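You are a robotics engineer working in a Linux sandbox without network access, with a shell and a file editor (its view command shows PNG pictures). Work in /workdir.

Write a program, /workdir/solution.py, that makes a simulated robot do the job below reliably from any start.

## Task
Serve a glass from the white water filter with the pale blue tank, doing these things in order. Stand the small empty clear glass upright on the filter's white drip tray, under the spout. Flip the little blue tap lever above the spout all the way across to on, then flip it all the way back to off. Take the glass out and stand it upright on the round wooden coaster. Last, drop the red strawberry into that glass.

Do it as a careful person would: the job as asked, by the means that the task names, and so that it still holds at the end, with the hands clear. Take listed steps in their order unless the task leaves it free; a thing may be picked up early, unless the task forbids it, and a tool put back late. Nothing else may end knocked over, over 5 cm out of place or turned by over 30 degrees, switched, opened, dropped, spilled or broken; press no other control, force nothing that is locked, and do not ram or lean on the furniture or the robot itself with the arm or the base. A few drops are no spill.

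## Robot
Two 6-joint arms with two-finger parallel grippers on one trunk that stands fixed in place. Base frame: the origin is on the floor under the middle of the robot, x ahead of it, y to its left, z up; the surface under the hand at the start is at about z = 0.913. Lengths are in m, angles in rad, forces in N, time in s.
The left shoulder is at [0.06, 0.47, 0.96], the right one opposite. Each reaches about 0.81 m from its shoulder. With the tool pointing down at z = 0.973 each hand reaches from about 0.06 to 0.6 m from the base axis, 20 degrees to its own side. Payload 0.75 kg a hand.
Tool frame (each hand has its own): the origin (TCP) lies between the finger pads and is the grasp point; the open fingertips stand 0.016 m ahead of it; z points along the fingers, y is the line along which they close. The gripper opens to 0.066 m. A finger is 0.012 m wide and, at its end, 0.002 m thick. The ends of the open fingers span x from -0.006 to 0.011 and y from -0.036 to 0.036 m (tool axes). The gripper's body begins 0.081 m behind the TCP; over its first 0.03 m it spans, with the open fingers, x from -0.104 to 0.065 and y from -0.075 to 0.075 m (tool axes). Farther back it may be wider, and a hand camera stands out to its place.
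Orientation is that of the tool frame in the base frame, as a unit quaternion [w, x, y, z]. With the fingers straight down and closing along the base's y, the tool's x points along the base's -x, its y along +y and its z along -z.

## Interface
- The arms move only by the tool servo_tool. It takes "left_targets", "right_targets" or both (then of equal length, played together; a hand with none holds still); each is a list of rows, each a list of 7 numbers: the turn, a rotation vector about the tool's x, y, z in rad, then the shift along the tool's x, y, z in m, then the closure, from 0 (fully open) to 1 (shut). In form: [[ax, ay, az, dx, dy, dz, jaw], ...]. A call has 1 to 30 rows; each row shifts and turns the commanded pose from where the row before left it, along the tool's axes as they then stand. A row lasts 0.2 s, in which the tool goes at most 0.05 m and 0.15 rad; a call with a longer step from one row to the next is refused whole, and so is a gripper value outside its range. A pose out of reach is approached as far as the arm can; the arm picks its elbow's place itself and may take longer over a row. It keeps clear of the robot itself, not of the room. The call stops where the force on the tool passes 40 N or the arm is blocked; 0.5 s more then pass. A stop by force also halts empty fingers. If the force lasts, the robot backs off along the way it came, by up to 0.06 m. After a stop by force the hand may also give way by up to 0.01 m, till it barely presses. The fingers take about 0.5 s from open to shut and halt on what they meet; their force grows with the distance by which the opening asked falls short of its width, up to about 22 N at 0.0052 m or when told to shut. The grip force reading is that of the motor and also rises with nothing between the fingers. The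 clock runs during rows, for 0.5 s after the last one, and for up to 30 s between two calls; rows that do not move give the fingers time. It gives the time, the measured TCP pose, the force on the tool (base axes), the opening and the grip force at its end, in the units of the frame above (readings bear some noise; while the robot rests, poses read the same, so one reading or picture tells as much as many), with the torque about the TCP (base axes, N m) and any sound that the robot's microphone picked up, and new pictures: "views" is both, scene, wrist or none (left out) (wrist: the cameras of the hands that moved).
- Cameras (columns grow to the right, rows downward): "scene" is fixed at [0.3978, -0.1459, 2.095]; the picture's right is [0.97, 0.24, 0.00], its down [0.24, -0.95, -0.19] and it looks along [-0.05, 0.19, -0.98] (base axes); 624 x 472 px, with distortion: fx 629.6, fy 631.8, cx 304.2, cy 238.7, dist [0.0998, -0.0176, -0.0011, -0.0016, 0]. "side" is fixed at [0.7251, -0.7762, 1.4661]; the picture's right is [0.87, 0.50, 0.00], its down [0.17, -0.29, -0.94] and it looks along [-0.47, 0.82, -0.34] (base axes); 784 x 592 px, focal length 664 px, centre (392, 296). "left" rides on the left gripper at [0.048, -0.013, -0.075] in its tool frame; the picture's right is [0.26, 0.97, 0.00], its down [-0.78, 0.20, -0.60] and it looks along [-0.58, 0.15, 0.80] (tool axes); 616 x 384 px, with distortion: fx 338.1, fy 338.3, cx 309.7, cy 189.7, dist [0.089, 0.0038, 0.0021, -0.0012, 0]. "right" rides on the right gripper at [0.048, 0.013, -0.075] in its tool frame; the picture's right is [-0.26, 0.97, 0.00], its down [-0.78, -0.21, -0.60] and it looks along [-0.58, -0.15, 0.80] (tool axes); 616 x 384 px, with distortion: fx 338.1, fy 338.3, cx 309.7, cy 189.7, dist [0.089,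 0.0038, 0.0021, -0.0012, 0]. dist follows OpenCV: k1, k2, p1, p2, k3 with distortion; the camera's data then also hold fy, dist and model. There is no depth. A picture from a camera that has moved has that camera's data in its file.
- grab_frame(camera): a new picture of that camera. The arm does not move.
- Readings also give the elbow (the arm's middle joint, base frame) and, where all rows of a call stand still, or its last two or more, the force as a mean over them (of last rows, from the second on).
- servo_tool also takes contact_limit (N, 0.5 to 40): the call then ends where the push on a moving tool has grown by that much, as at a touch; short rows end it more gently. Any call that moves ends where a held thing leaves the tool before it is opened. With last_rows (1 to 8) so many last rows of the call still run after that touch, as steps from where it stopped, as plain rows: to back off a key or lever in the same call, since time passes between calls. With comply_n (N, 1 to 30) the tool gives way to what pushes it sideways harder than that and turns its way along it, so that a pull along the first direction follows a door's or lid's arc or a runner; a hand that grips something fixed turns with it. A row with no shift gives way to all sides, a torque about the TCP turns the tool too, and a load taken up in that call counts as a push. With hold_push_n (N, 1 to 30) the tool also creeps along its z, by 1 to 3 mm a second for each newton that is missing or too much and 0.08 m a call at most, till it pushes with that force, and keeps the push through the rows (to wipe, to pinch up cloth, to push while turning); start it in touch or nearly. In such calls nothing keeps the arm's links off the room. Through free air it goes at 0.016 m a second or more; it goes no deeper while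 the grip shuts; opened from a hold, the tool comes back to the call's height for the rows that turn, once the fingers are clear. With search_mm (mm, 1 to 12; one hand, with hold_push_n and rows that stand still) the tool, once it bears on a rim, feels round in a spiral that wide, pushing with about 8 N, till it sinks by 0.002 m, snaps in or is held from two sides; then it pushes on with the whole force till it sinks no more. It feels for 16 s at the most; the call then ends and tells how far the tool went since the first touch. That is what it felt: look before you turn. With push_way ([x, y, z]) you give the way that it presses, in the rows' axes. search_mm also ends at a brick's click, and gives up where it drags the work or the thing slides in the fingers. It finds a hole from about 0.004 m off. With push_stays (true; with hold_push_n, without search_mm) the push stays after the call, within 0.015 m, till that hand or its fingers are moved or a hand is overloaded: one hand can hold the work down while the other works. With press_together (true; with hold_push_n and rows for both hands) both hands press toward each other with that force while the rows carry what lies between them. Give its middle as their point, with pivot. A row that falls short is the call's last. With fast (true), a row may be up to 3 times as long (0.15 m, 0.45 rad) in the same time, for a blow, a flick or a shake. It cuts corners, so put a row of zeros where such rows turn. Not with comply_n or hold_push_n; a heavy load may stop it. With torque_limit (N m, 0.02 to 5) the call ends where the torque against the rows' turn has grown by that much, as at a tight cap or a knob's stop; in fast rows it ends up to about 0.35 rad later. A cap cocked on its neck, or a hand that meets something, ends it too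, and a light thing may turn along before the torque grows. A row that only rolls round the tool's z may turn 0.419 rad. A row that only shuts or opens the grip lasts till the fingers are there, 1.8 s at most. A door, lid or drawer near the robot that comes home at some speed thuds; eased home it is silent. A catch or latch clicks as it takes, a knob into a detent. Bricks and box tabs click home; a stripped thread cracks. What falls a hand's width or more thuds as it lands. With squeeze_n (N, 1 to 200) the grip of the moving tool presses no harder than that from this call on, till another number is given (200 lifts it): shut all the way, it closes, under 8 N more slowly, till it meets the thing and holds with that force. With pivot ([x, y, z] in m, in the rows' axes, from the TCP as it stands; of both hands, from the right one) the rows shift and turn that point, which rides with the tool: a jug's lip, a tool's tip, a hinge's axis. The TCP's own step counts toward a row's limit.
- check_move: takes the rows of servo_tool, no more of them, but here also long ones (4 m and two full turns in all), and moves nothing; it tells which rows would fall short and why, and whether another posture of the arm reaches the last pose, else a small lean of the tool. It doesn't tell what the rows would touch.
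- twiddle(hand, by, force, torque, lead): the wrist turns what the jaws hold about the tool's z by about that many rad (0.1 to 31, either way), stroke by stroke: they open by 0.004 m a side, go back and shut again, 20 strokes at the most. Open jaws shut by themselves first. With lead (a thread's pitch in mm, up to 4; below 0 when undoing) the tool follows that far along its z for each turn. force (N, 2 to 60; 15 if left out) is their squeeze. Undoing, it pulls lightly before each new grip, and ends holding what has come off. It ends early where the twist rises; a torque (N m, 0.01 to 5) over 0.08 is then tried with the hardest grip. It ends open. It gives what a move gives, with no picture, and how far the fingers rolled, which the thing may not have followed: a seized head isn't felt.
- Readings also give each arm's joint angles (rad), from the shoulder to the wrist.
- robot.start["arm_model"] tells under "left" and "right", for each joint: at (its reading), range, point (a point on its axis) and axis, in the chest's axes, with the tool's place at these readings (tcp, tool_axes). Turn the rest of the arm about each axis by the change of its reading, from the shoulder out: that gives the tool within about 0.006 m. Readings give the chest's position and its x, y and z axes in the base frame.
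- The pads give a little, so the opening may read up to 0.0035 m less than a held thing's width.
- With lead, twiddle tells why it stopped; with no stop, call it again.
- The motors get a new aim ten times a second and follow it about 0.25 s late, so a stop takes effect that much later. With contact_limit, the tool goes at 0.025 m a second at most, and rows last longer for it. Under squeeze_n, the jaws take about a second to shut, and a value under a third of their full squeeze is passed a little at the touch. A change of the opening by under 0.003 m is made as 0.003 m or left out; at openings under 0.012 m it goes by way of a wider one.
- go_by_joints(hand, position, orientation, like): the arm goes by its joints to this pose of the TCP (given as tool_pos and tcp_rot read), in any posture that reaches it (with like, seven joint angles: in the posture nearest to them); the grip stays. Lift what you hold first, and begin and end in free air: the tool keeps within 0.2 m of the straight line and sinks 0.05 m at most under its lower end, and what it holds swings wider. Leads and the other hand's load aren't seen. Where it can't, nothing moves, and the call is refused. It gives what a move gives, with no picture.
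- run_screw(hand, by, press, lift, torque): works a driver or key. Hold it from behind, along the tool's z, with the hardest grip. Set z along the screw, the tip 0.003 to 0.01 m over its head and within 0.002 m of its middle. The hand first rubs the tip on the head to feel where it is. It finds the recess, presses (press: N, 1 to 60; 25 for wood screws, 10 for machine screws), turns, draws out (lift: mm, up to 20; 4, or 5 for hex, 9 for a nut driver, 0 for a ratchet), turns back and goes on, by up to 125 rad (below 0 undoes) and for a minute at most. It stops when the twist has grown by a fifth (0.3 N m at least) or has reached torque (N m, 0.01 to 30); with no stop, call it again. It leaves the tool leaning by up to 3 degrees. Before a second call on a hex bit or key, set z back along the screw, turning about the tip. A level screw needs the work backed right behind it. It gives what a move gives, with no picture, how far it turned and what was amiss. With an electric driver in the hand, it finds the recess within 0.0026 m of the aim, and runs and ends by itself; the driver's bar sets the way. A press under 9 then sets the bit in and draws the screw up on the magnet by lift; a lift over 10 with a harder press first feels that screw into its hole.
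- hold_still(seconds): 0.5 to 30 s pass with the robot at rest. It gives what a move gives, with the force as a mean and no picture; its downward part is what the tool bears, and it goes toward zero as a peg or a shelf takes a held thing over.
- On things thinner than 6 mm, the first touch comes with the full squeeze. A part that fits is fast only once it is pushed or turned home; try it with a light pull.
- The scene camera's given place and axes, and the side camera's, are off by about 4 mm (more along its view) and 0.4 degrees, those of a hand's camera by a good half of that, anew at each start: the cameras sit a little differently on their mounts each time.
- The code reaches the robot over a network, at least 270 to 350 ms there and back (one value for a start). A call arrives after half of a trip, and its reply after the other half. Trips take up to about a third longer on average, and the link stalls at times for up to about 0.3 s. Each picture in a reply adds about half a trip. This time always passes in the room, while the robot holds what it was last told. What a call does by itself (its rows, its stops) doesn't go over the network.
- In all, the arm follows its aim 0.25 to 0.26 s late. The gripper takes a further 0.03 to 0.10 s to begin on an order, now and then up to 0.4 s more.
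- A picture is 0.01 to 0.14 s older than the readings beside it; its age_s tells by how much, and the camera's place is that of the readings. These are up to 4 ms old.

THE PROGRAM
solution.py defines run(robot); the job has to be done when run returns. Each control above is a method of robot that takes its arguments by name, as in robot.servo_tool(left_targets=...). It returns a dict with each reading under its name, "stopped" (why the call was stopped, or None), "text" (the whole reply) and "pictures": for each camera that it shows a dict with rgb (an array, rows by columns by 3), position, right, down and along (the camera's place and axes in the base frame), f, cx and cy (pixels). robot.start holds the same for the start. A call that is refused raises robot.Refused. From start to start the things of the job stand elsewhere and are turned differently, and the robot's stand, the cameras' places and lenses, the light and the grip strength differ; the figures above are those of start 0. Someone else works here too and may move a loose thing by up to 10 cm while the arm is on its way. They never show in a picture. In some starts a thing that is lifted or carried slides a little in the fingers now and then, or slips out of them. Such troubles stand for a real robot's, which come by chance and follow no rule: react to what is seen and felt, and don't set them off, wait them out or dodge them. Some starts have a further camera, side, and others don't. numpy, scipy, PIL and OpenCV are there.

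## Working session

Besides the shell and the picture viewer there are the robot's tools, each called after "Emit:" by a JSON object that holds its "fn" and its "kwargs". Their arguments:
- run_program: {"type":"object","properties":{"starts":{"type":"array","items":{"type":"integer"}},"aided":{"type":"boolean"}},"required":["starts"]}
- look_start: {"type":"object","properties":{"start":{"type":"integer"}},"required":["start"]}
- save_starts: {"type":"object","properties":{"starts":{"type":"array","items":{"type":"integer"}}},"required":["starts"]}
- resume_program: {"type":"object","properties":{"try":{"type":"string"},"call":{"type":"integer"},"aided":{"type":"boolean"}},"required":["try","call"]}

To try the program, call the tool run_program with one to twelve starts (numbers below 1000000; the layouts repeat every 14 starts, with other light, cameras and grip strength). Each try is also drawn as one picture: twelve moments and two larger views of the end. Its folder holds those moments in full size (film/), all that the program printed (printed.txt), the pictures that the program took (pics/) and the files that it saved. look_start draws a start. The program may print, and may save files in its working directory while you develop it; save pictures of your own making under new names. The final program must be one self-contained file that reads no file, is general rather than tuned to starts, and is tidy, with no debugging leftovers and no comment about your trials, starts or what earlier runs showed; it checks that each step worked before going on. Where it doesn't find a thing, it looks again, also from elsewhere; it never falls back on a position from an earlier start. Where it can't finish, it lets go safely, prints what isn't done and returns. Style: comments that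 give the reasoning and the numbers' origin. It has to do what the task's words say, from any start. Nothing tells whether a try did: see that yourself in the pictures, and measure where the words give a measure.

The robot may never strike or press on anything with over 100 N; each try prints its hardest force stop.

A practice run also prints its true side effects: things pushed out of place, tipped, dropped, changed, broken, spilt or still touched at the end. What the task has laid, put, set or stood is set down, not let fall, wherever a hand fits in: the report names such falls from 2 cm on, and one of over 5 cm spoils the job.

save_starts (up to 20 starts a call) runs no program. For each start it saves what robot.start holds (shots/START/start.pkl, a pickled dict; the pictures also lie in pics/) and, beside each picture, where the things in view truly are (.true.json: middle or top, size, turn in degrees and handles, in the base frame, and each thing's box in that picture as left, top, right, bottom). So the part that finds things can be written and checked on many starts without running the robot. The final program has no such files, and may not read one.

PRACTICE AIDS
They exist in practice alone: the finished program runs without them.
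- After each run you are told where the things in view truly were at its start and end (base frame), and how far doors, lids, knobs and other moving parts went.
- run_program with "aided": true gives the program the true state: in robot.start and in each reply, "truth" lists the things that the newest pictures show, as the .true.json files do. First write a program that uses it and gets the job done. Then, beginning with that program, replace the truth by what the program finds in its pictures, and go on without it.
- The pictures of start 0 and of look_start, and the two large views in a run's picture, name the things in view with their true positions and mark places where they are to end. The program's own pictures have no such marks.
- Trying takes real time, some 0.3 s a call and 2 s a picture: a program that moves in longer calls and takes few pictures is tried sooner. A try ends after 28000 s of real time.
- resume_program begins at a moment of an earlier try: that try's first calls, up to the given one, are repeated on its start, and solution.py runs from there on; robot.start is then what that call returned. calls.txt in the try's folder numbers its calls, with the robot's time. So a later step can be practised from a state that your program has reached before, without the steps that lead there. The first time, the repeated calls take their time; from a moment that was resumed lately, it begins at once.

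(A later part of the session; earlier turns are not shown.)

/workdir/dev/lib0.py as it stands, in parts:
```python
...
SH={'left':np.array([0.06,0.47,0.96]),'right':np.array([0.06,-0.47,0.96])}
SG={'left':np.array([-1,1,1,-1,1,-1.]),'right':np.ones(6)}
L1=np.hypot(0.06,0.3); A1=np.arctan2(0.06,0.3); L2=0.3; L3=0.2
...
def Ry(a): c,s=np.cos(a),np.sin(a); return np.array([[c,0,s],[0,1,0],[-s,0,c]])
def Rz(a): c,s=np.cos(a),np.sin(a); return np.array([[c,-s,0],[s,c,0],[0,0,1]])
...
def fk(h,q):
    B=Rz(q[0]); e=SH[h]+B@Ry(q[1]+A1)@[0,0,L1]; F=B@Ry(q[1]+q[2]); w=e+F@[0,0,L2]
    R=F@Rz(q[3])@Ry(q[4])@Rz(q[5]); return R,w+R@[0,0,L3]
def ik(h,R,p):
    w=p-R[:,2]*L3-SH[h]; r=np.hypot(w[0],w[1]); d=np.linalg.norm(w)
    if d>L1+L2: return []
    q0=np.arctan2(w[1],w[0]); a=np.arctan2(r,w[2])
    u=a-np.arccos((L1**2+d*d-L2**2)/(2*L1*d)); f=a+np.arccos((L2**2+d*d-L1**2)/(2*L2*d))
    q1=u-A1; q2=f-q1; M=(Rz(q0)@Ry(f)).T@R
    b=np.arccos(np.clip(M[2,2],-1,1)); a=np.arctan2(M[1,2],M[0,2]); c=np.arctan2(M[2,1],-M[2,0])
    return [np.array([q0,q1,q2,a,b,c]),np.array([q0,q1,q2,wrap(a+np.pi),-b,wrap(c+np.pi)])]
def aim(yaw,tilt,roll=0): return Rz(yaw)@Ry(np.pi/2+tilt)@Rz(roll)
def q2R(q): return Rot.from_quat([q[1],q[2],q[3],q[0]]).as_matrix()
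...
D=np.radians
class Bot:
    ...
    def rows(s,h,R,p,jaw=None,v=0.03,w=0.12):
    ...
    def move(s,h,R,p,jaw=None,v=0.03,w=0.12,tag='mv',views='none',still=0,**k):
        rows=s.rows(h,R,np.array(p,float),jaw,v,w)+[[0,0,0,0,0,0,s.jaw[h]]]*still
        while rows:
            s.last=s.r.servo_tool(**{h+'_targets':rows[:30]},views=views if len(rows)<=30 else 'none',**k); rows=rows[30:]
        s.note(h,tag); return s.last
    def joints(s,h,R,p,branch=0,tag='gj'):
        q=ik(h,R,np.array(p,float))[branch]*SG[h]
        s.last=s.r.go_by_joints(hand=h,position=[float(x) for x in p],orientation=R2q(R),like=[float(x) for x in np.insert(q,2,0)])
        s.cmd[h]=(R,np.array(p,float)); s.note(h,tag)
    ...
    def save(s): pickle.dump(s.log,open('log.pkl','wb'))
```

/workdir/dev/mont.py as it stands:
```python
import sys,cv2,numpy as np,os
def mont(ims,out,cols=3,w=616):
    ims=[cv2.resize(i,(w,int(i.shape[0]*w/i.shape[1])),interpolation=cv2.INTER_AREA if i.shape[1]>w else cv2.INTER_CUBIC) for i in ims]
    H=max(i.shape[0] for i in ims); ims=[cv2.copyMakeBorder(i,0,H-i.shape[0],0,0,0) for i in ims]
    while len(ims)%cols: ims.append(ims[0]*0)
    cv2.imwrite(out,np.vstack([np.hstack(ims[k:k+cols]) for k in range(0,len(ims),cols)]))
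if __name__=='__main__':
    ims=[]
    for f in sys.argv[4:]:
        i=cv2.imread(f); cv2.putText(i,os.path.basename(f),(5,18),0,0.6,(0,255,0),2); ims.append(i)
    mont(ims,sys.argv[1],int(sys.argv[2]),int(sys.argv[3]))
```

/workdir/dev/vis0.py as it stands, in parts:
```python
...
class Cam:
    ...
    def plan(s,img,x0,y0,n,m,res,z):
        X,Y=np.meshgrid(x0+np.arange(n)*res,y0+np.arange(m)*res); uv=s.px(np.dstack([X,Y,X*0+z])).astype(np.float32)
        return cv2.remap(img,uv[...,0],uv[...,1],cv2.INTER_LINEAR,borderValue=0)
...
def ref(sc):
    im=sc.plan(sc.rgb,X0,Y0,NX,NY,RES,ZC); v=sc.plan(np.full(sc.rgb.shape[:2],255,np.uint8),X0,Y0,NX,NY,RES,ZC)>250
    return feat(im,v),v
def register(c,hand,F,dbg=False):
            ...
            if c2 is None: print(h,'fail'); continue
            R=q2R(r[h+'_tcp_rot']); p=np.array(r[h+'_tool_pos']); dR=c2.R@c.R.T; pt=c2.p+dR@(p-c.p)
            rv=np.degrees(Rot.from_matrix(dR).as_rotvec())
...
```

View /workdir/pics/a.png

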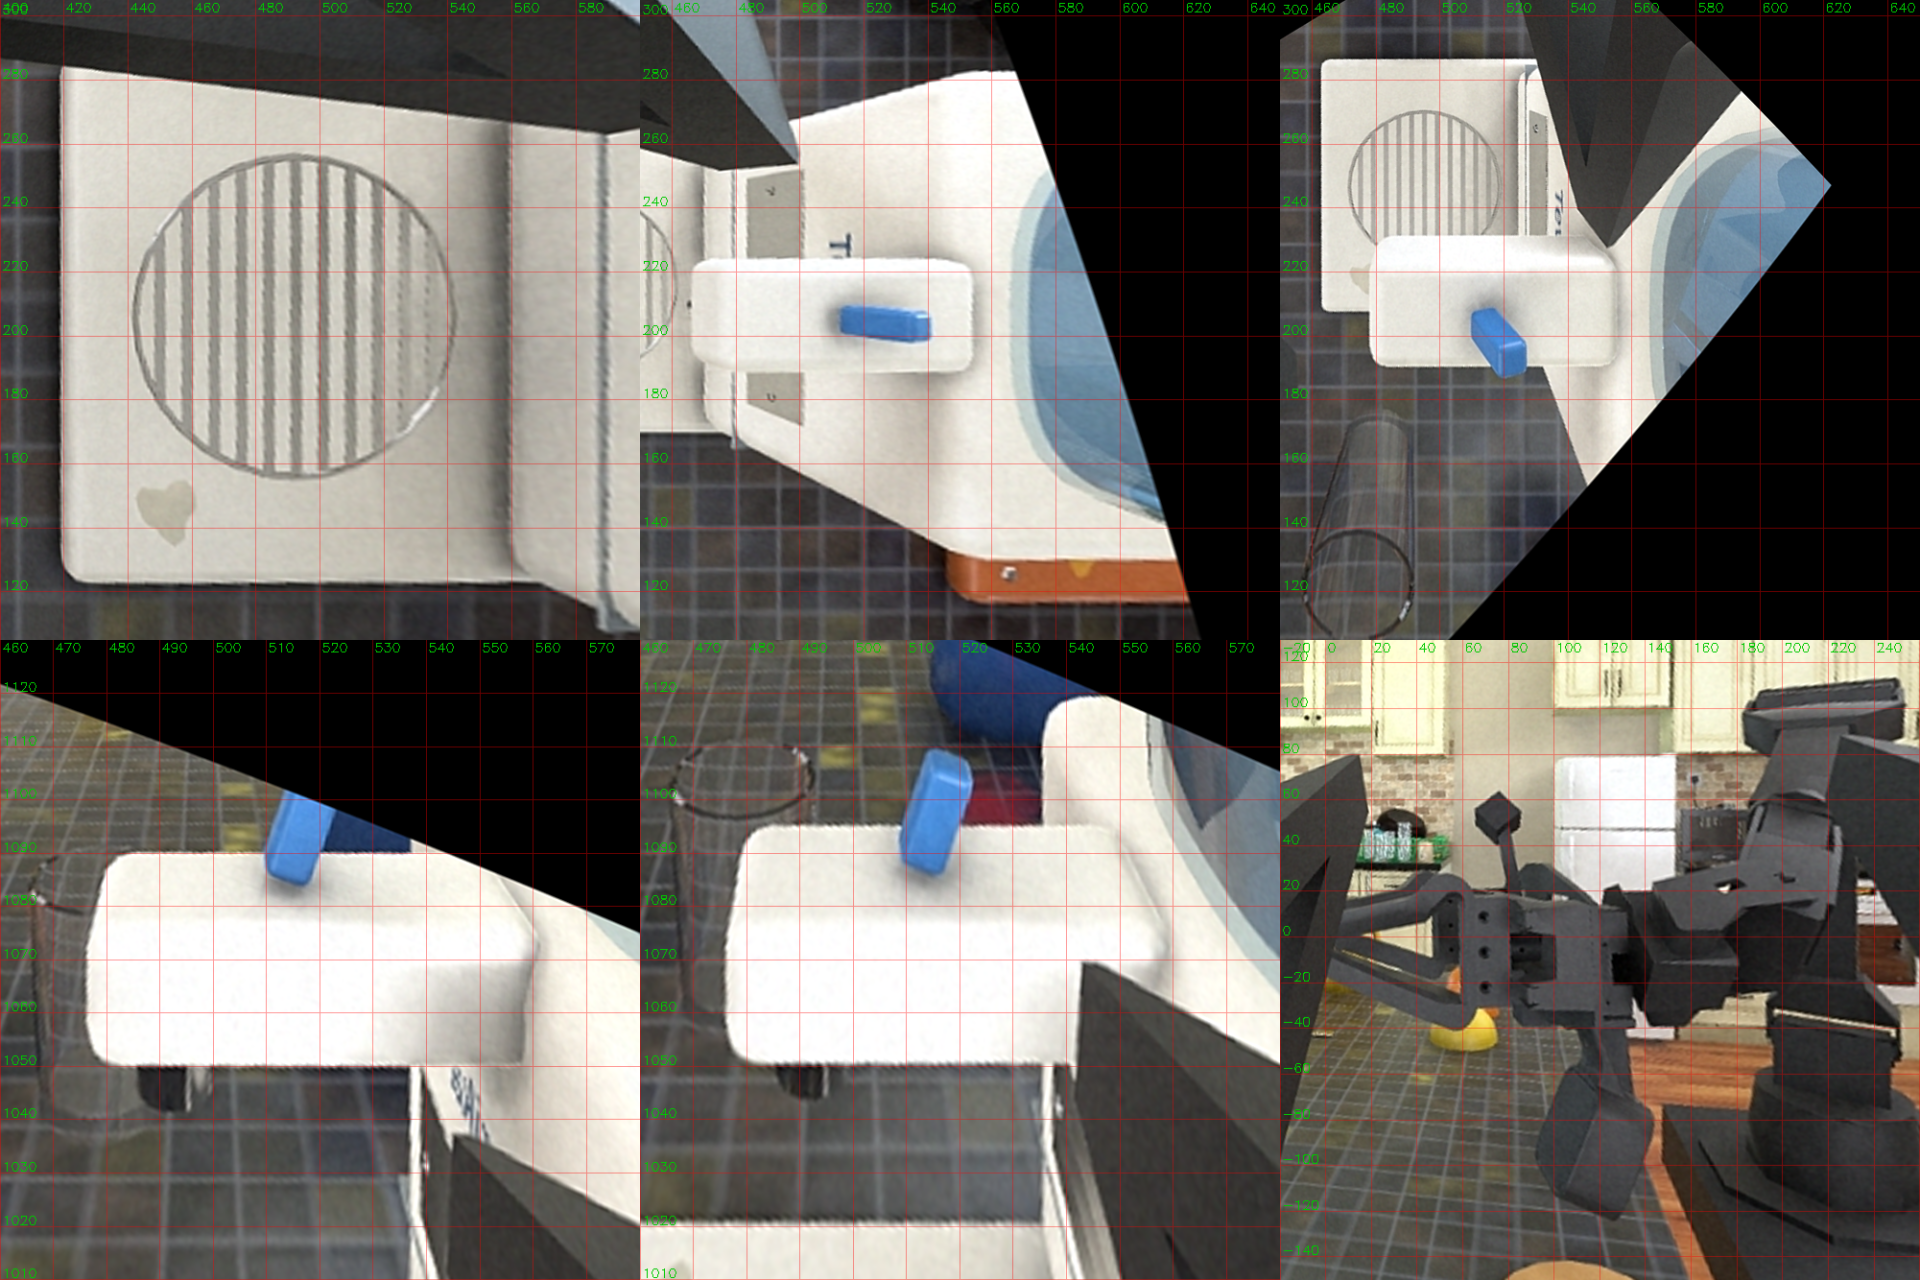

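```bash
cd /workdir
cat > dev/e3.py <<'E'
def run(robot):
    b=Bot(robot); rng=np.random.default_rng(int(abs(robot.start['pictures']['scene']['position'][0])*1e4))
    import io,contextlib
    tr=[t for t in robot.start['truth'] if t['name']=='water filter stand'][0]['top']
    try:
      with contextlib.redirect_stdout(io.StringIO()):
        for h in ('right','left'):
            s=1 if h=='right' else -1; home=b.cmd[h]
            def pose(x):
                r,az,z,off,tilt=x; return aim(s*(az-off),tilt,np.pi),np.array([*(SH[h][:2]+r*np.array([np.cos(az),s*np.sin(az)])),z])
            lo=np.array([.36,D(25),1.10,D(15),D(28)]); hi=np.array([.75,D(68),1.2,D(35),D(55)])
            x=np.array([.5,D(60),1.2,D(25),D(35)]); b.joints(h,*pose(x)); n=0
            while n<110:
                d=rng.normal(size=5)*[.06,.08,.03,.05,.05]*(rng.random(5)<.5)*rng.choice([.15,.5,1.5]); y=np.clip(x+d,lo,hi); R,p=pose(y)
                S=ik(h,R,p)
                if not S or S[0][2]<D(22) or abs(S[0][5])>2.9: continue
                if p[0]>tr[0]-.08 and p[1]>tr[1]-.16 or p[0]>tr[0]+.0: continue
                x=y; n+=1; b.move(h,R,p,v=.02,w=.06,views='wrist' if n%3==0 or 50<n<70 else 'none')
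            b.move(h,*pose([.45,D(55),1.22,D(25),D(35)])); b.joints(h,*home)
    finally: b.save()
    for tag,h,cmd,r in b.log:
        if r['stopped']: print(h,r['stopped'],r[h+'_force'],r[h+'_joint angles'])
E
cat dev/lib0.py dev/e3.py > solution.py
```

```text
(no output)
```

Emit:
{"fn": "run_program", "kwargs": {"starts": [1,7,12], "aided": true}}

```text
start 1: the program ran to its end; ended at 309 s after 226 calls; force stops 0; side effects: none; picture: runs/004_start1/film.png
truly, at the start (base frame, m): juice glass middle [0.529, 0.116, 0.956], turned -54.0 degrees; water filter stand top [0.5, 0.3, 0.929], turned -90.0 degrees; water filter tap middle [0.524, 0.3, 1.094], turned to -0.0 degrees (shut 0.0, open 38.0); coaster middle [0.415, -0.057, 0.916], turned -24.0 degrees; strawberry middle [0.326, 0.101, 0.93], turned -105.0 degrees; lemon half middle [0.4, -0.45, 0.931], turned -90.0 degrees; orange half middle [0.4, -0.55, 0.931], turned -90.0 degrees; orange half middle [0.4, -0.65, 0.931], turned -90.0 degrees; filter tank middle [0.633, 0.3, 1.158], turned -90.0 degrees; batter jug middle [0.59, 0.594, 0.973], turned -120.0 degrees; mug middle [0.579, -0.643, 0.961], turned -130.0 degrees; teaspoon middle [0.608, -0.42, 0.918], turned -82.0 degrees; water filter middle [0.57, 0.3, 0.998], turned -90.0 degrees; coffee bean jar middle [0.67, -0.51, 0.973], turned -90.0 degrees; grounds cup middle [0.62, -0.3, 0.938], turned -90.0 degrees; waffle iron switch middle [0.684, 0.489, 0.935], turned to 0.0 degrees (shut 0.0, open 38.0)
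truly, at the end (base frame, m): juice glass middle [0.529, 0.116, 0.956], turned -54.0 degrees; water filter stand top [0.5, 0.3, 0.929], turned -90.0 degrees; water filter tap middle [0.524, 0.3, 1.094], turned to -0.0 degrees (shut 0.0, open 38.0); coaster middle [0.415, -0.057, 0.916], turned -24.0 degrees; strawberry middle [0.326, 0.101, 0.93], turned -105.0 degrees; lemon half middle [0.4, -0.45, 0.931], turned -90.0 degrees; orange half middle [0.4, -0.55, 0.931], turned -90.0 degrees; orange half middle [0.4, -0.65, 0.931], turned -90.0 degrees; filter tank middle [0.633, 0.3, 1.158], turned -90.0 degrees; batter jug middle [0.59, 0.594, 0.973], turned -120.0 degrees; mug middle [0.579, -0.643, 0.961], turned -130.0 degrees; water filter middle [0.57, 0.3, 0.998], turned -90.0 degrees; teaspoon middle [0.608, -0.42, 0.918], turned -82.0 degrees; coffee bean jar middle [0.67, -0.51, 0.973], turned -90.0 degrees; grounds cup middle [0.62, -0.3, 0.938], turned -90.0 degrees; waffle iron switch middle [0.684, 0.489, 0.935], turned to 0.0 degrees (shut 0.0, open 38.0)
truly, parts that move: water filter tap turns from 0 (shut) to 38 (open) degrees: -0 at the start, -0 to -0 on the way, -0 at the end; waffle iron switch turns from 0 (shut) to 38 (open) degrees: 0 at the start, 0 to 0 on the way, 0 at the end; soda maker head slides from 0 (shut) to 83 (open) mm: 0 at the start, 0 to 0 on the way, 0 at the end; soda maker button slides from 0 (shut) to 4 (open) mm: -0 at the start, -0 to -0 on the way, -0 at the end

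start 7: the program ran to its end; ended at 307 s after 226 calls; force stops 0; side effects: none; picture: runs/004_start7/film.png
truly, at the start (base frame, m): juice glass middle [0.583, 0.149, 0.956], turned 49.0 degrees; water filter stand top [0.5, 0.3, 0.929], turned -90.0 degrees; water filter tap middle [0.524, 0.3, 1.094], turned to -0.0 degrees (shut 0.0, open 38.0); coaster middle [0.385, -0.112, 0.916], turned 146.0 degrees; strawberry middle [0.357, 0.132, 0.93], turned 130.0 degrees; lemon half middle [0.4, -0.45, 0.931], turned -90.0 degrees; orange half middle [0.4, -0.55, 0.931], turned -90.0 degrees; orange half middle [0.4, -0.65, 0.931], turned -90.0 degrees; filter tank middle [0.633, 0.3, 1.158], turned -90.0 degrees; batter jug middle [0.59, 0.594, 0.973], turned -120.0 degrees; mug middle [0.579, -0.643, 0.961], turned -130.0 degrees; water filter middle [0.57, 0.3, 0.998], turned -90.0 degrees; teaspoon middle [0.608, -0.42, 0.918], turned -82.0 degrees; coffee bean jar middle [0.67, -0.51, 0.973], turned -90.0 degrees; grounds cup middle [0.62, -0.3, 0.938], turned -90.0 degrees; waffle iron switch middle [0.684, 0.489, 0.935], turned to 0.0 degrees (shut 0.0, open 38.0)
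truly, at the end (base frame, m): juice glass middle [0.583, 0.149, 0.956], turned 49.0 degrees; water filter stand top [0.5, 0.3, 0.929], turned -90.0 degrees; water filter tap middle [0.524, 0.3, 1.094], turned to -0.0 degrees (shut 0.0, open 38.0); coaster middle [0.385, -0.112, 0.916], turned 146.0 degrees; strawberry middle [0.357, 0.132, 0.93], turned 130.0 degrees; lemon half middle [0.4, -0.45, 0.931], turned -90.0 degrees; orange half middle [0.4, -0.55, 0.931], turned -90.0 degrees; orange half middle [0.4, -0.65, 0.931], turned -90.0 degrees; filter tank middle [0.633, 0.3, 1.158], turned -90.0 degrees; batter jug middle [0.59, 0.594, 0.973], turned -120.0 degrees; mug middle [0.579, -0.643, 0.961], turned -130.0 degrees; water filter middle [0.57, 0.3, 0.998], turned -90.0 degrees; teaspoon middle [0.608, -0.42, 0.918], turned -82.0 degrees; coffee bean jar middle [0.67, -0.51, 0.973], turned -90.0 degrees; grounds cup middle [0.62, -0.3, 0.938], turned -90.0 degrees; waffle iron switch middle [0.684, 0.489, 0.935], turned to 0.0 degrees (shut 0.0, open 38.0)
truly, parts that move: water filter tap turns from 0 (shut) to 38 (open) degrees: -0 at the start, -0 to -0 on the way, -0 at the end; waffle iron switch turns from 0 (shut) to 38 (open) degrees: 0 at the start, 0 to 0 on the way, 0 at the end; soda maker head slides from 0 (shut) to 83 (open) mm: 0 at the start, 0 to 0 on the way, 0 at the end; soda maker button slides from 0 (shut) to 4 (open) mm: -0 at the start, -0 to -0 on the way, -0 at the end

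start 12: the program ran to its end; ended at 305 s after 226 calls; force stops 0; side effects: none; picture: runs/004_start12/film.png
truly, at the start (base frame, m): juice glass middle [0.595, -0.131, 0.956], turned -27.0 degrees; water filter stand top [0.55, 0.15, 0.929], turned -90.0 degrees; water filter tap middle [0.574, 0.15, 1.094], turned to -0.0 degrees (shut 0.0, open 38.0); coaster middle [0.374, -0.244, 0.916], turned -145.0 degrees; strawberry middle [0.414, -0.122, 0.93], turned -68.0 degrees; lemon half middle [0.45, -0.6, 0.931], turned -90.0 degrees; orange half middle [0.45, -0.7, 0.931], turned -90.0 degrees; batter jug middle [0.64, 0.444, 0.973], turned -120.0 degrees; grounds cup middle [0.67, -0.45, 0.938], turned -90.0 degrees; orange half middle [0.45, -0.8, 0.931], turned -90.0 degrees; teaspoon middle [0.658, -0.57, 0.918], turned -82.0 degrees; water pitcher middle [0.664, -0.287, 0.998], turned -110.0 degrees
truly, at the end (base frame, m): juice glass middle [0.595, -0.131, 0.956], turned -27.0 degrees; water filter stand top [0.55, 0.15, 0.929], turned -90.0 degrees; water filter tap middle [0.574, 0.15, 1.094], turned to -0.0 degrees (shut 0.0, open 38.0); coaster middle [0.374, -0.244, 0.916], turned -145.0 degrees; strawberry middle [0.414, -0.122, 0.93], turned -68.0 degrees; lemon half middle [0.45, -0.6, 0.931], turned -90.0 degrees; orange half middle [0.45, -0.7, 0.931], turned -90.0 degrees; batter jug middle [0.64, 0.444, 0.973], turned -120.0 degrees; grounds cup middle [0.67, -0.45, 0.938], turned -90.0 degrees; orange half middle [0.45, -0.8, 0.931], turned -90.0 degrees; teaspoon middle [0.658, -0.57, 0.918], turned -82.0 degrees; water pitcher middle [0.664, -0.287, 0.998], turned -110.0 degrees
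truly, parts that move: water filter tap turns from 0 (shut) to 38 (open) degrees: -0 at the start, -0 to -0 on the way, -0 at the end; waffle iron switch turns from 0 (shut) to 38 (open) degrees: 0 at the start, 0 to 0 on the way, 0 at the end; waffle iron lid turns from 0 (shut) to 100 (open) degrees: -0 at the start, -0 to -0 on the way, -0 at the end
```

```bash
cd /workdir; cat > dev/fit.py <<'E'
from vis0 import *
import lib0
np.set_printoptions(suppress=True,linewidth=200)
data={}
for s in (1,7,12):
    log=pickle.load(open(f'runs/004_start{s}/log.pkl','rb'))
    for h in SH: data[s,h]=[(cmd,np.delete(r[h+'_joint angles'],2)*SG[h],np.array(r[h+'_tool_pos']),q2R(r[h+'_tcp_rot']),np.array(r[h+'_force'])) for tag,hh,cmd,r in log if hh==h][:-1]
def setg(x): lib0.L1,lib0.A1,lib0.L2,lib0.L3=x
def res(x):
    setg(x); return np.concatenate([fk(h,d[1])[1]-d[2] for (s,h),v in data.items() for d in v])*1e3
x0=[L1,A1,L2,L3]; print(res(x0).std()); s=least_squares(res,x0); print(x0,s.x,s.fun.std()); setg(s.x)
def grav(h,q):
    f=q[1]+q[2]; R,p=fk(h,q); B=Rz(q[0]); e=B@Ry(q[1]+A1)@[0,0,L1]; F=B@Ry(f); w=e+F@[0,0,L2]
    ax=[np.array([0,0,1.]),B[:,1],B[:,1],F[:,2],F@Rz(q[3])[:,1],R[:,2]]; o=[0*e,0*e,e,w,w,w]
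    ms=[(0.8,e*.7,1),(0.8,e*.45+w*.55,2),(0.8,w+R[:,2]*.08,5)]
    return np.array([sum(m*np.cross(c-o[j],[0,0,-9.8])@ax[j] for m,c,k in ms if k>=j) for j in range(6)])
import pickle
out={}
for (s,h),v in data.items():
    qc=np.array([min(ik(h,*d[0]),key=lambda a:abs(a-d[1]).sum()) for d in v]); q=np.array([d[1] for d in v]); G=np.array([grav(h,a) for a in q])
    out[s,h]=(qc,q,G); F=np.array([np.linalg.norm(d[4]) for d in v])
    print(s,h,'Fmax',F.max().round(1),'at q3',np.degrees(q[F.argmax(),2]).round())
pickle.dump(out,open('dev/hy.pkl','wb'))
# scatter plots
W=300; rows=[]
for key in list(out)[:4]:
    qc,q,G=out[key]; e=np.degrees(q-qc)[1:]; dq=np.degrees(np.diff(q,axis=0)); ims=[]
    for j in range(6):
        im=np.full((W,W,3),255,np.uint8); g=G[1:,j] if j in(1,2,3,4) else np.degrees(q[1:,j]); lo,hi=g.min(),g.max()
        for k in range(-3,4): cv2.line(im,(0,W//2-k*45),(W,W//2-k*45),(200,200,200) if k else (0,0,0))
        for a,b,d in zip(g,e[:,j],dq[:,j]): cv2.circle(im,(int(10+(a-lo)/(hi-lo)*280),int(W/2-b*45)),2,(0,0,255) if d>.4 else (255,0,0) if d<-.4 else (0,180,0),-1)
        cv2.putText(im,'%s j%d %.1f..%.1f'%(key,j,lo,hi),(3,12),0,.45,(0,0,0)); cv2.rectangle(im,(0,0),(W,W),(0,0,0)); ims.append(im)
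    rows.append(np.hstack(ims))
cv2.imwrite('pics/a.png',np.vstack(rows))
E
python3 dev/fit.py
```

```text
0.46538855298574183
[np.float64(0.3059411708155671), np.float64(0.19739555984988075), 0.3, 0.2] [0.30577999 0.19611936 0.29995137 0.19970154] 0.30077586714310134
1 left Fmax 25.8 at q3 57.0
1 right Fmax 26.5 at q3 59.0
7 left Fmax 36.2 at q3 40.0
7 right Fmax 22.2 at q3 62.0
12 left Fmax 18.8 at q3 85.0
12 right Fmax 28.5 at q3 53.0
```

View /workdir/pics/a.png

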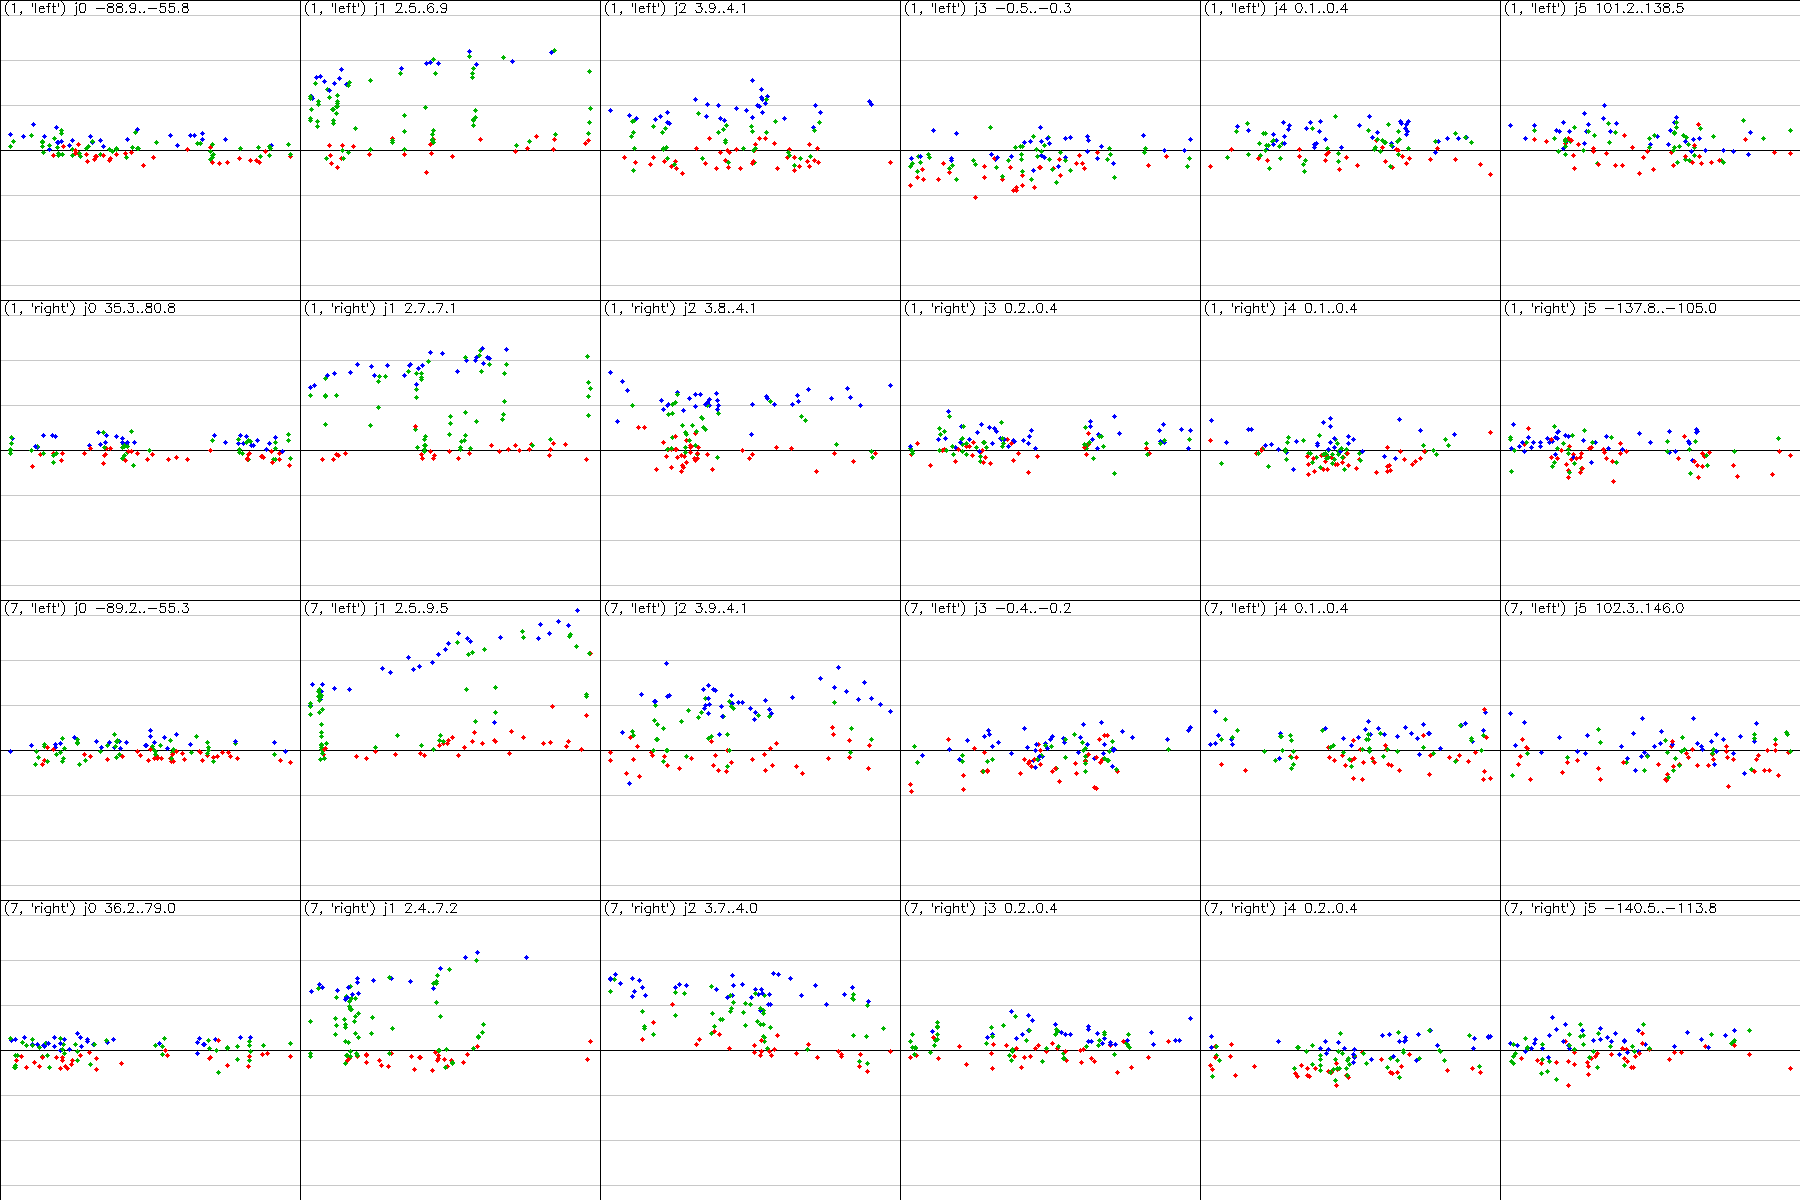

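```bash
cd /workdir; cat > dev/fit2.py <<'E'
from vis0 import *
import json
np.set_printoptions(suppress=True,linewidth=200)
out={}
for s in (1,7,12):
    run=f'runs/004_start{s}'; log=pickle.load(open(run+'/log.pkl','rb'))
    p=json.load(open(run+'/pics/000_scene.json')); p['rgb']=cv2.imread(run+'/pics/000_scene.png')[...,::-1].copy(); F=ref(Cam(p))
    for h in SH:
        L=[x for x in log if x[1]==h]; o=[]
        for k in range(1,len(L)):
            r=L[k][3]
            if h not in r['pictures']: continue
            c=Cam(r['pictures'][h]); c2,n=register(c,h,F)
            if c2 is None or n<25: o.append((k,n,None)); continue
            R=q2R(r[h+'_tcp_rot']); p=np.array(r[h+'_tool_pos']); dR=c2.R@c.R.T; pt=c2.p+dR@(p-c.p)
            q=np.delete(r[h+'_joint angles'],2)*SG[h]; q0=np.delete(L[k-1][3][h+'_joint angles'],2)*SG[h]
            J=np.array([np.r_[Rot.from_matrix(fk(h,q+d*1e-5)[0]@fk(h,q)[0].T).as_rotvec(),fk(h,q+d*1e-5)[1]-fk(h,q)[1]]/1e-5 for d in np.eye(6)]).T
            e=np.r_[Rot.from_matrix(dR).as_rotvec(),pt-p]
            o.append((k,n,e,np.linalg.solve(J,e),q,q-q0,R))
        out[s,h]=o; g=[x for x in o if x[2] is not None]
        E=np.array([np.r_[np.degrees(x[6].T@x[2][:3]),x[2][3:]*1e3] for x in g]); Q=np.degrees([x[3] for x in g])
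        print(s,h,len(g),'/',len(o),'tool rot,pos mean',E.mean(0).round(1),'sd',E.std(0).round(1),'joint mean',Q.mean(0).round(1),'sd',Q.std(0).round(2))
        dE=np.array([E[i+1]-E[i] for i in range(len(g)-1) if g[i+1][0]==g[i][0]+1])
        if len(dE): print('     step rms',np.sqrt((dE**2).mean(0)).round(1),'max',abs(dE).max(0).round(1))
pickle.dump(out,open('dev/hy2.pkl','wb'))
for x in out[7,'right'][16:36]:
    if x[2] is not None: print(x[0],x[1],np.degrees(x[3]).round(1),np.degrees(x[5]).round(1))
E
python3 dev/fit2.py
```

```text
1 left 48 / 48 tool rot,pos mean [ -1.5  -2.2  -1.9 -11.4   5.   -5.1] sd [0.4 0.3 0.3 1.4 1.2 1.4] joint mean [-0.5 -1.7  1.5 -3.   0.4 -0.7] sd [0.38 0.28 0.46 0.18 0.47 0.19]
     step rms [0.2 0.2 0.2 0.4 0.6 0.7] max [0.4 0.5 0.3 0.7 1.3 1.6]
1 right 48 / 48 tool rot,pos mean [ 0.9  0.4  1.1 -7.9  1.6  1.4] sd [0.1 0.2 0.1 1.  1.1 0.7] joint mean [ 1.  -1.1  1.1 -0.2 -0.4  1.9] sd [0.23 0.49 0.65 0.31 0.35 0.32]
     step rms [0.1 0.1 0.1 1.  0.8 0.6] max [0.2 0.2 0.2 2.6 1.6 1.4]
7 left 48 / 48 tool rot,pos mean [ 0.8 -4.5 -5.5 15.5 11.5 -9.1] sd [1.1 0.7 0.5 3.  2.2 1.4] joint mean [ 3.9  0.8 -1.8 -6.4  2.   1.3] sd [1.29 1.04 2.12 1.51 1.47 1.72]
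     step rms [0.5 0.5 0.3 1.9 1.2 1.6] max [1.2 1.7 0.9 5.8 3.4 4.2]
7 right 48 / 48 tool rot,pos mean [ 0.3  0.5  0.5 -1.7 -3.4  0.9] sd [0.1 0.1 0.1 1.1 1.  0.9] joint mean [-0.1 -1.   1.  -0.2 -0.6  0.5] sd [0.31 0.24 0.38 0.3  0.23 0.44]
     step rms [0.2 0.1 0.2 1.9 1.2 0.6] max [0.3 0.3 0.5 4.  2.6 1.6]
12 left 48 / 48 tool rot,pos mean [ 1.  -3.   1.9 10.8 16.3 -5. ] sd [0.4 0.2 0.2 2.3 1.2 0.8] joint mean [ 3.4 -0.6 -0.1 -4.5  0.5  6.9] sd [0.43 0.52 0.42 0.56 0.28 0.62]
     step rms [0.2 0.1 0.2 0.8 0.8 0.8] max [0.5 0.3 0.3 1.6 1.7 1.9]
12 right 43 / 48 tool rot,pos mean [ 1.  -1.2 -1.1  8.1  0.6 -3.6] sd [0.3 0.5 0.4 2.8 1.7 2. ] joint mean [-1.8  0.7 -0.8  3.6 -0.6 -4.7] sd [0.9  0.69 1.12 1.17 0.64 1.07]
     step rms [0.1 0.1 0.2 0.8 0.4 0.6] max [0.1 0.3 0.4 1.8 0.9 1.2]
51 197 [-0.3 -1.2  1.6 -0.1 -1.2  0.5] [-0.1  0.   0.2 -0.3 -0.4  0.8]
52 269 [-0.6 -0.4  0.3  0.1 -0.7 -0.1] [  4.4 -19.7  21.4  -2.5   1.2   4.5]
53 267 [-0.2 -0.9  0.7 -0.  -0.5  0.1] [-1.7 -0.4  0.7 -0.4 -0.4  0.6]
54 265 [-0.3 -0.9  0.7  0.  -0.5  0.1] [-0.8  0.   0.   0.   0.   0. ]
55 281 [-0.3 -1.   1.1  0.  -0.8  0.1] [ 0.9  0.9 -6.2 -1.6  6.4  1.6]
56 268 [ 0.  -0.9  0.7  0.1 -0.6  0. ] [-2.5  0.1 -0.2  0.   0.2  0.2]
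57 264 [-0.4 -1.   0.8 -0.  -0.7  0.1] [-0.7  0.4 -0.9  0.9  0.7 -1. ]
58 263 [-0.5 -0.9  0.7  0.1 -0.6  0. ] [ 0.   0.1 -0.1  0.1  0.   0. ]
59 263 [-0.5 -0.9  0.7  0.1 -0.6 -0. ] [0. 0. 0. 0. 0. 0.]
60 257 [-0.4 -1.   0.8  0.1 -0.6  0. ] [-0.4  1.  -0.6  0.1 -0.1 -0.2]
61 256 [-0.5 -0.9  0.5  0.2 -0.4 -0. ] [ 0.4  0.   0.6 -1.2 -1.8  0.7]
62 302 [-0.4 -1.   0.8 -0.  -0.5  0.2] [12.5 -0.2  0.5 -3.2  2.6  5.2]
63 278 [ 0.3 -1.3  1.3 -0.5 -0.7  0.5] [-6.4  4.3 -6.3  5.   2.9 -4.1]
64 267 [-0.4 -0.9  0.9 -0.2 -0.5  0.3] [ 1.5  1.3 -2.5  2.3  2.6 -1.7]
65 264 [-0.3 -0.9  0.8  0.  -0.5  0.2] [ 0.2  0.3 -0.3  0.4  0.1 -0.1]
66 272 [ 0.1 -1.1  1.1 -0.3 -0.4  0.6] [-3.3  3.1 -3.   1.3 -2.3 -3.7]
67 241 [ 0.  -1.4  1.7 -0.1 -0.9  0.4] [-6.9  4.  -4.3  1.2 -1.3 -3.1]
68 231 [-0.3 -0.7  0.8 -0.1 -0.8  0.2] [-0.3 -0.9  2.   0.1 -0.2  0.1]
69 238 [-0.5 -0.9  1.  -0.  -0.8  0.2] [ 0.6 -0.1  0.1 -0.1  0.   0.2]
72 218 [-0.3 -0.8  0.8 -0.1 -0.9  0.3] [-0.2 -0.3  1.3 -0.1  0.   0.4]
```

Emit:
{"fn": "save_starts", "kwargs": {"starts": [20,21,22,23,24,25,26,27,28,29,30,31,32,33,34,35,36,37,38,39]}}

```text
shots/20: start.pkl, pics/000_scene.true.json, pics/000_right.true.json, pics/000_left.true.json, pics/000_side.true.json
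shots/21: start.pkl, pics/000_scene.true.json, pics/000_right.true.json, pics/000_left.true.json, pics/000_side.true.json
shots/22: start.pkl, pics/000_scene.true.json, pics/000_right.true.json, pics/000_left.true.json, pics/000_side.true.json
shots/23: start.pkl, pics/000_scene.true.json, pics/000_right.true.json, pics/000_left.true.json, pics/000_side.true.json
shots/24: start.pkl, pics/000_scene.true.json, pics/000_right.true.json, pics/000_left.true.json, pics/000_side.true.json
shots/25: start.pkl, pics/000_scene.true.json, pics/000_right.true.json, pics/000_left.true.json, pics/000_side.true.json
shots/26: start.pkl, pics/000_scene.true.json, pics/000_right.true.json, pics/000_left.true.json, pics/000_side.true.json
shots/27: start.pkl, pics/000_scene.true.json, pics/000_right.true.json, pics/000_left.true.json, pics/000_side.true.json
shots/28: start.pkl, pics/000_scene.true.json, pics/000_right.true.json, pics/000_left.true.json, pics/000_side.true.json
shots/29: start.pkl, pics/000_scene.true.json, pics/000_right.true.json, pics/000_left.true.json, pics/000_side.true.json
shots/30: start.pkl, pics/000_scene.true.json, pics/000_right.true.json, pics/000_left.true.json, pics/000_side.true.json
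shots/31: start.pkl, pics/000_scene.true.json, pics/000_right.true.json, pics/000_left.true.json, pics/000_side.true.json
shots/32: start.pkl, pics/000_scene.true.json, pics/000_right.true.json, pics/000_left.true.json, pics/000_side.true.json
shots/33: start.pkl, pics/000_scene.true.json, pics/000_right.true.json, pics/000_left.true.json, pics/000_side.true.json
shots/34: start.pkl, pics/000_scene.true.json, pics/000_right.true.json, pics/000_left.true.json, pics/000_side.true.json
shots/35: start.pkl, pics/000_scene.true.json, pics/000_right.true.json, pics/000_left.true.json, pics/000_side.true.json
shots/36: start.pkl, pics/000_scene.true.json, pics/000_right.true.json, pics/000_left.true.json, pics/000_side.true.json
shots/37: start.pkl, pics/000_scene.true.json, pics/000_right.true.json, pics/000_left.true.json, pics/000_side.true.json
shots/38: start.pkl, pics/000_scene.true.json, pics/000_right.true.json, pics/000_left.true.json, pics/000_side.true.json
shots/39: start.pkl, pics/000_scene.true.json, pics/000_right.true.json, pics/000_left.true.json, pics/000_side.true.json
```

Emit:
{"fn": "save_starts", "kwargs": {"starts": [40,41,42,43,44,45,46,47,48,49,50,51,52,53,54,55,56,57,58,59]}}

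```text
shots/40: start.pkl, pics/000_scene.true.json, pics/000_right.true.json, pics/000_left.true.json, pics/000_side.true.json
shots/41: start.pkl, pics/000_scene.true.json, pics/000_right.true.json, pics/000_left.true.json, pics/000_side.true.json
shots/42: start.pkl, pics/000_scene.true.json, pics/000_right.true.json, pics/000_left.true.json, pics/000_side.true.json
shots/43: start.pkl, pics/000_scene.true.json, pics/000_right.true.json, pics/000_left.true.json, pics/000_side.true.json
shots/44: start.pkl, pics/000_scene.true.json, pics/000_right.true.json, pics/000_left.true.json, pics/000_side.true.json
shots/45: start.pkl, pics/000_scene.true.json, pics/000_right.true.json, pics/000_left.true.json, pics/000_side.true.json
shots/46: start.pkl, pics/000_scene.true.json, pics/000_right.true.json, pics/000_left.true.json, pics/000_side.true.json
shots/47: start.pkl, pics/000_scene.true.json, pics/000_right.true.json, pics/000_left.true.json, pics/000_side.true.json
shots/48: start.pkl, pics/000_scene.true.json, pics/000_right.true.json, pics/000_left.true.json, pics/000_side.true.json
shots/49: start.pkl, pics/000_scene.true.json, pics/000_right.true.json, pics/000_left.true.json, pics/000_side.true.json
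shots/50: start.pkl, pics/000_scene.true.json, pics/000_right.true.json, pics/000_left.true.json, pics/000_side.true.json
shots/51: start.pkl, pics/000_scene.true.json, pics/000_right.true.json, pics/000_left.true.json, pics/000_side.true.json
shots/52: start.pkl, pics/000_scene.true.json, pics/000_right.true.json, pics/000_left.true.json, pics/000_side.true.json
shots/53: start.pkl, pics/000_scene.true.json, pics/000_right.true.json, pics/000_left.true.json, pics/000_side.true.json
shots/54: start.pkl, pics/000_scene.true.json, pics/000_right.true.json, pics/000_left.true.json, pics/000_side.true.json
shots/55: start.pkl, pics/000_scene.true.json, pics/000_right.true.json, pics/000_left.true.json, pics/000_side.true.json
shots/56: start.pkl, pics/000_scene.true.json, pics/000_right.true.json, pics/000_left.true.json, pics/000_side.true.json
shots/57: start.pkl, pics/000_scene.true.json, pics/000_right.true.json, pics/000_left.true.json, pics/000_side.true.json
shots/58: start.pkl, pics/000_scene.true.json, pics/000_right.true.json, pics/000_left.true.json, pics/000_side.true.json
shots/59: start.pkl, pics/000_scene.true.json, pics/000_right.true.json, pics/000_left.true.json, pics/000_side.true.json
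```

```bash
cd /workdir; cat > dev/shots.py <<'E'
import pickle,json,glob,os
def load(s):
    d=pickle.load(open(f'/workdir/shots/{s}/start.pkl','rb')); T={t['name']:t for t in json.load(open(f'/workdir/shots/{s}/pics/000_scene.true.json'))['things']}
    return d,T
ALL=sorted(int(os.path.basename(p)) for p in glob.glob('/workdir/shots/*'))
E
cat > dev/g1.py <<'E'
from vis0 import *
from shots import *
from mont import mont
ims=[]
for s in ALL:
    d,T=load(s); c=Cam(d['pictures']['scene']); g=T['juice glass']['centre']
    im=c.plan(c.rgb,g[0]-.065,g[1]-.065,130,130,.001,.998)[::-1,:,::-1].copy(); im=cv2.convertScaleAbs(im,alpha=1.5); cv2.putText(im,str(s)+('' if 'side' in d['pictures'] else ' ns'),(2,10),0,.35,(0,255,0)); ims.append(im)
    if s>=14 and T['juice glass']['centre']!=load(s%14)[1]['juice glass']['centre']: print('differs',s)
mont(ims,'pics/a.png',10,185)
E
python3 dev/g1.py
```

```text
(no output)
```

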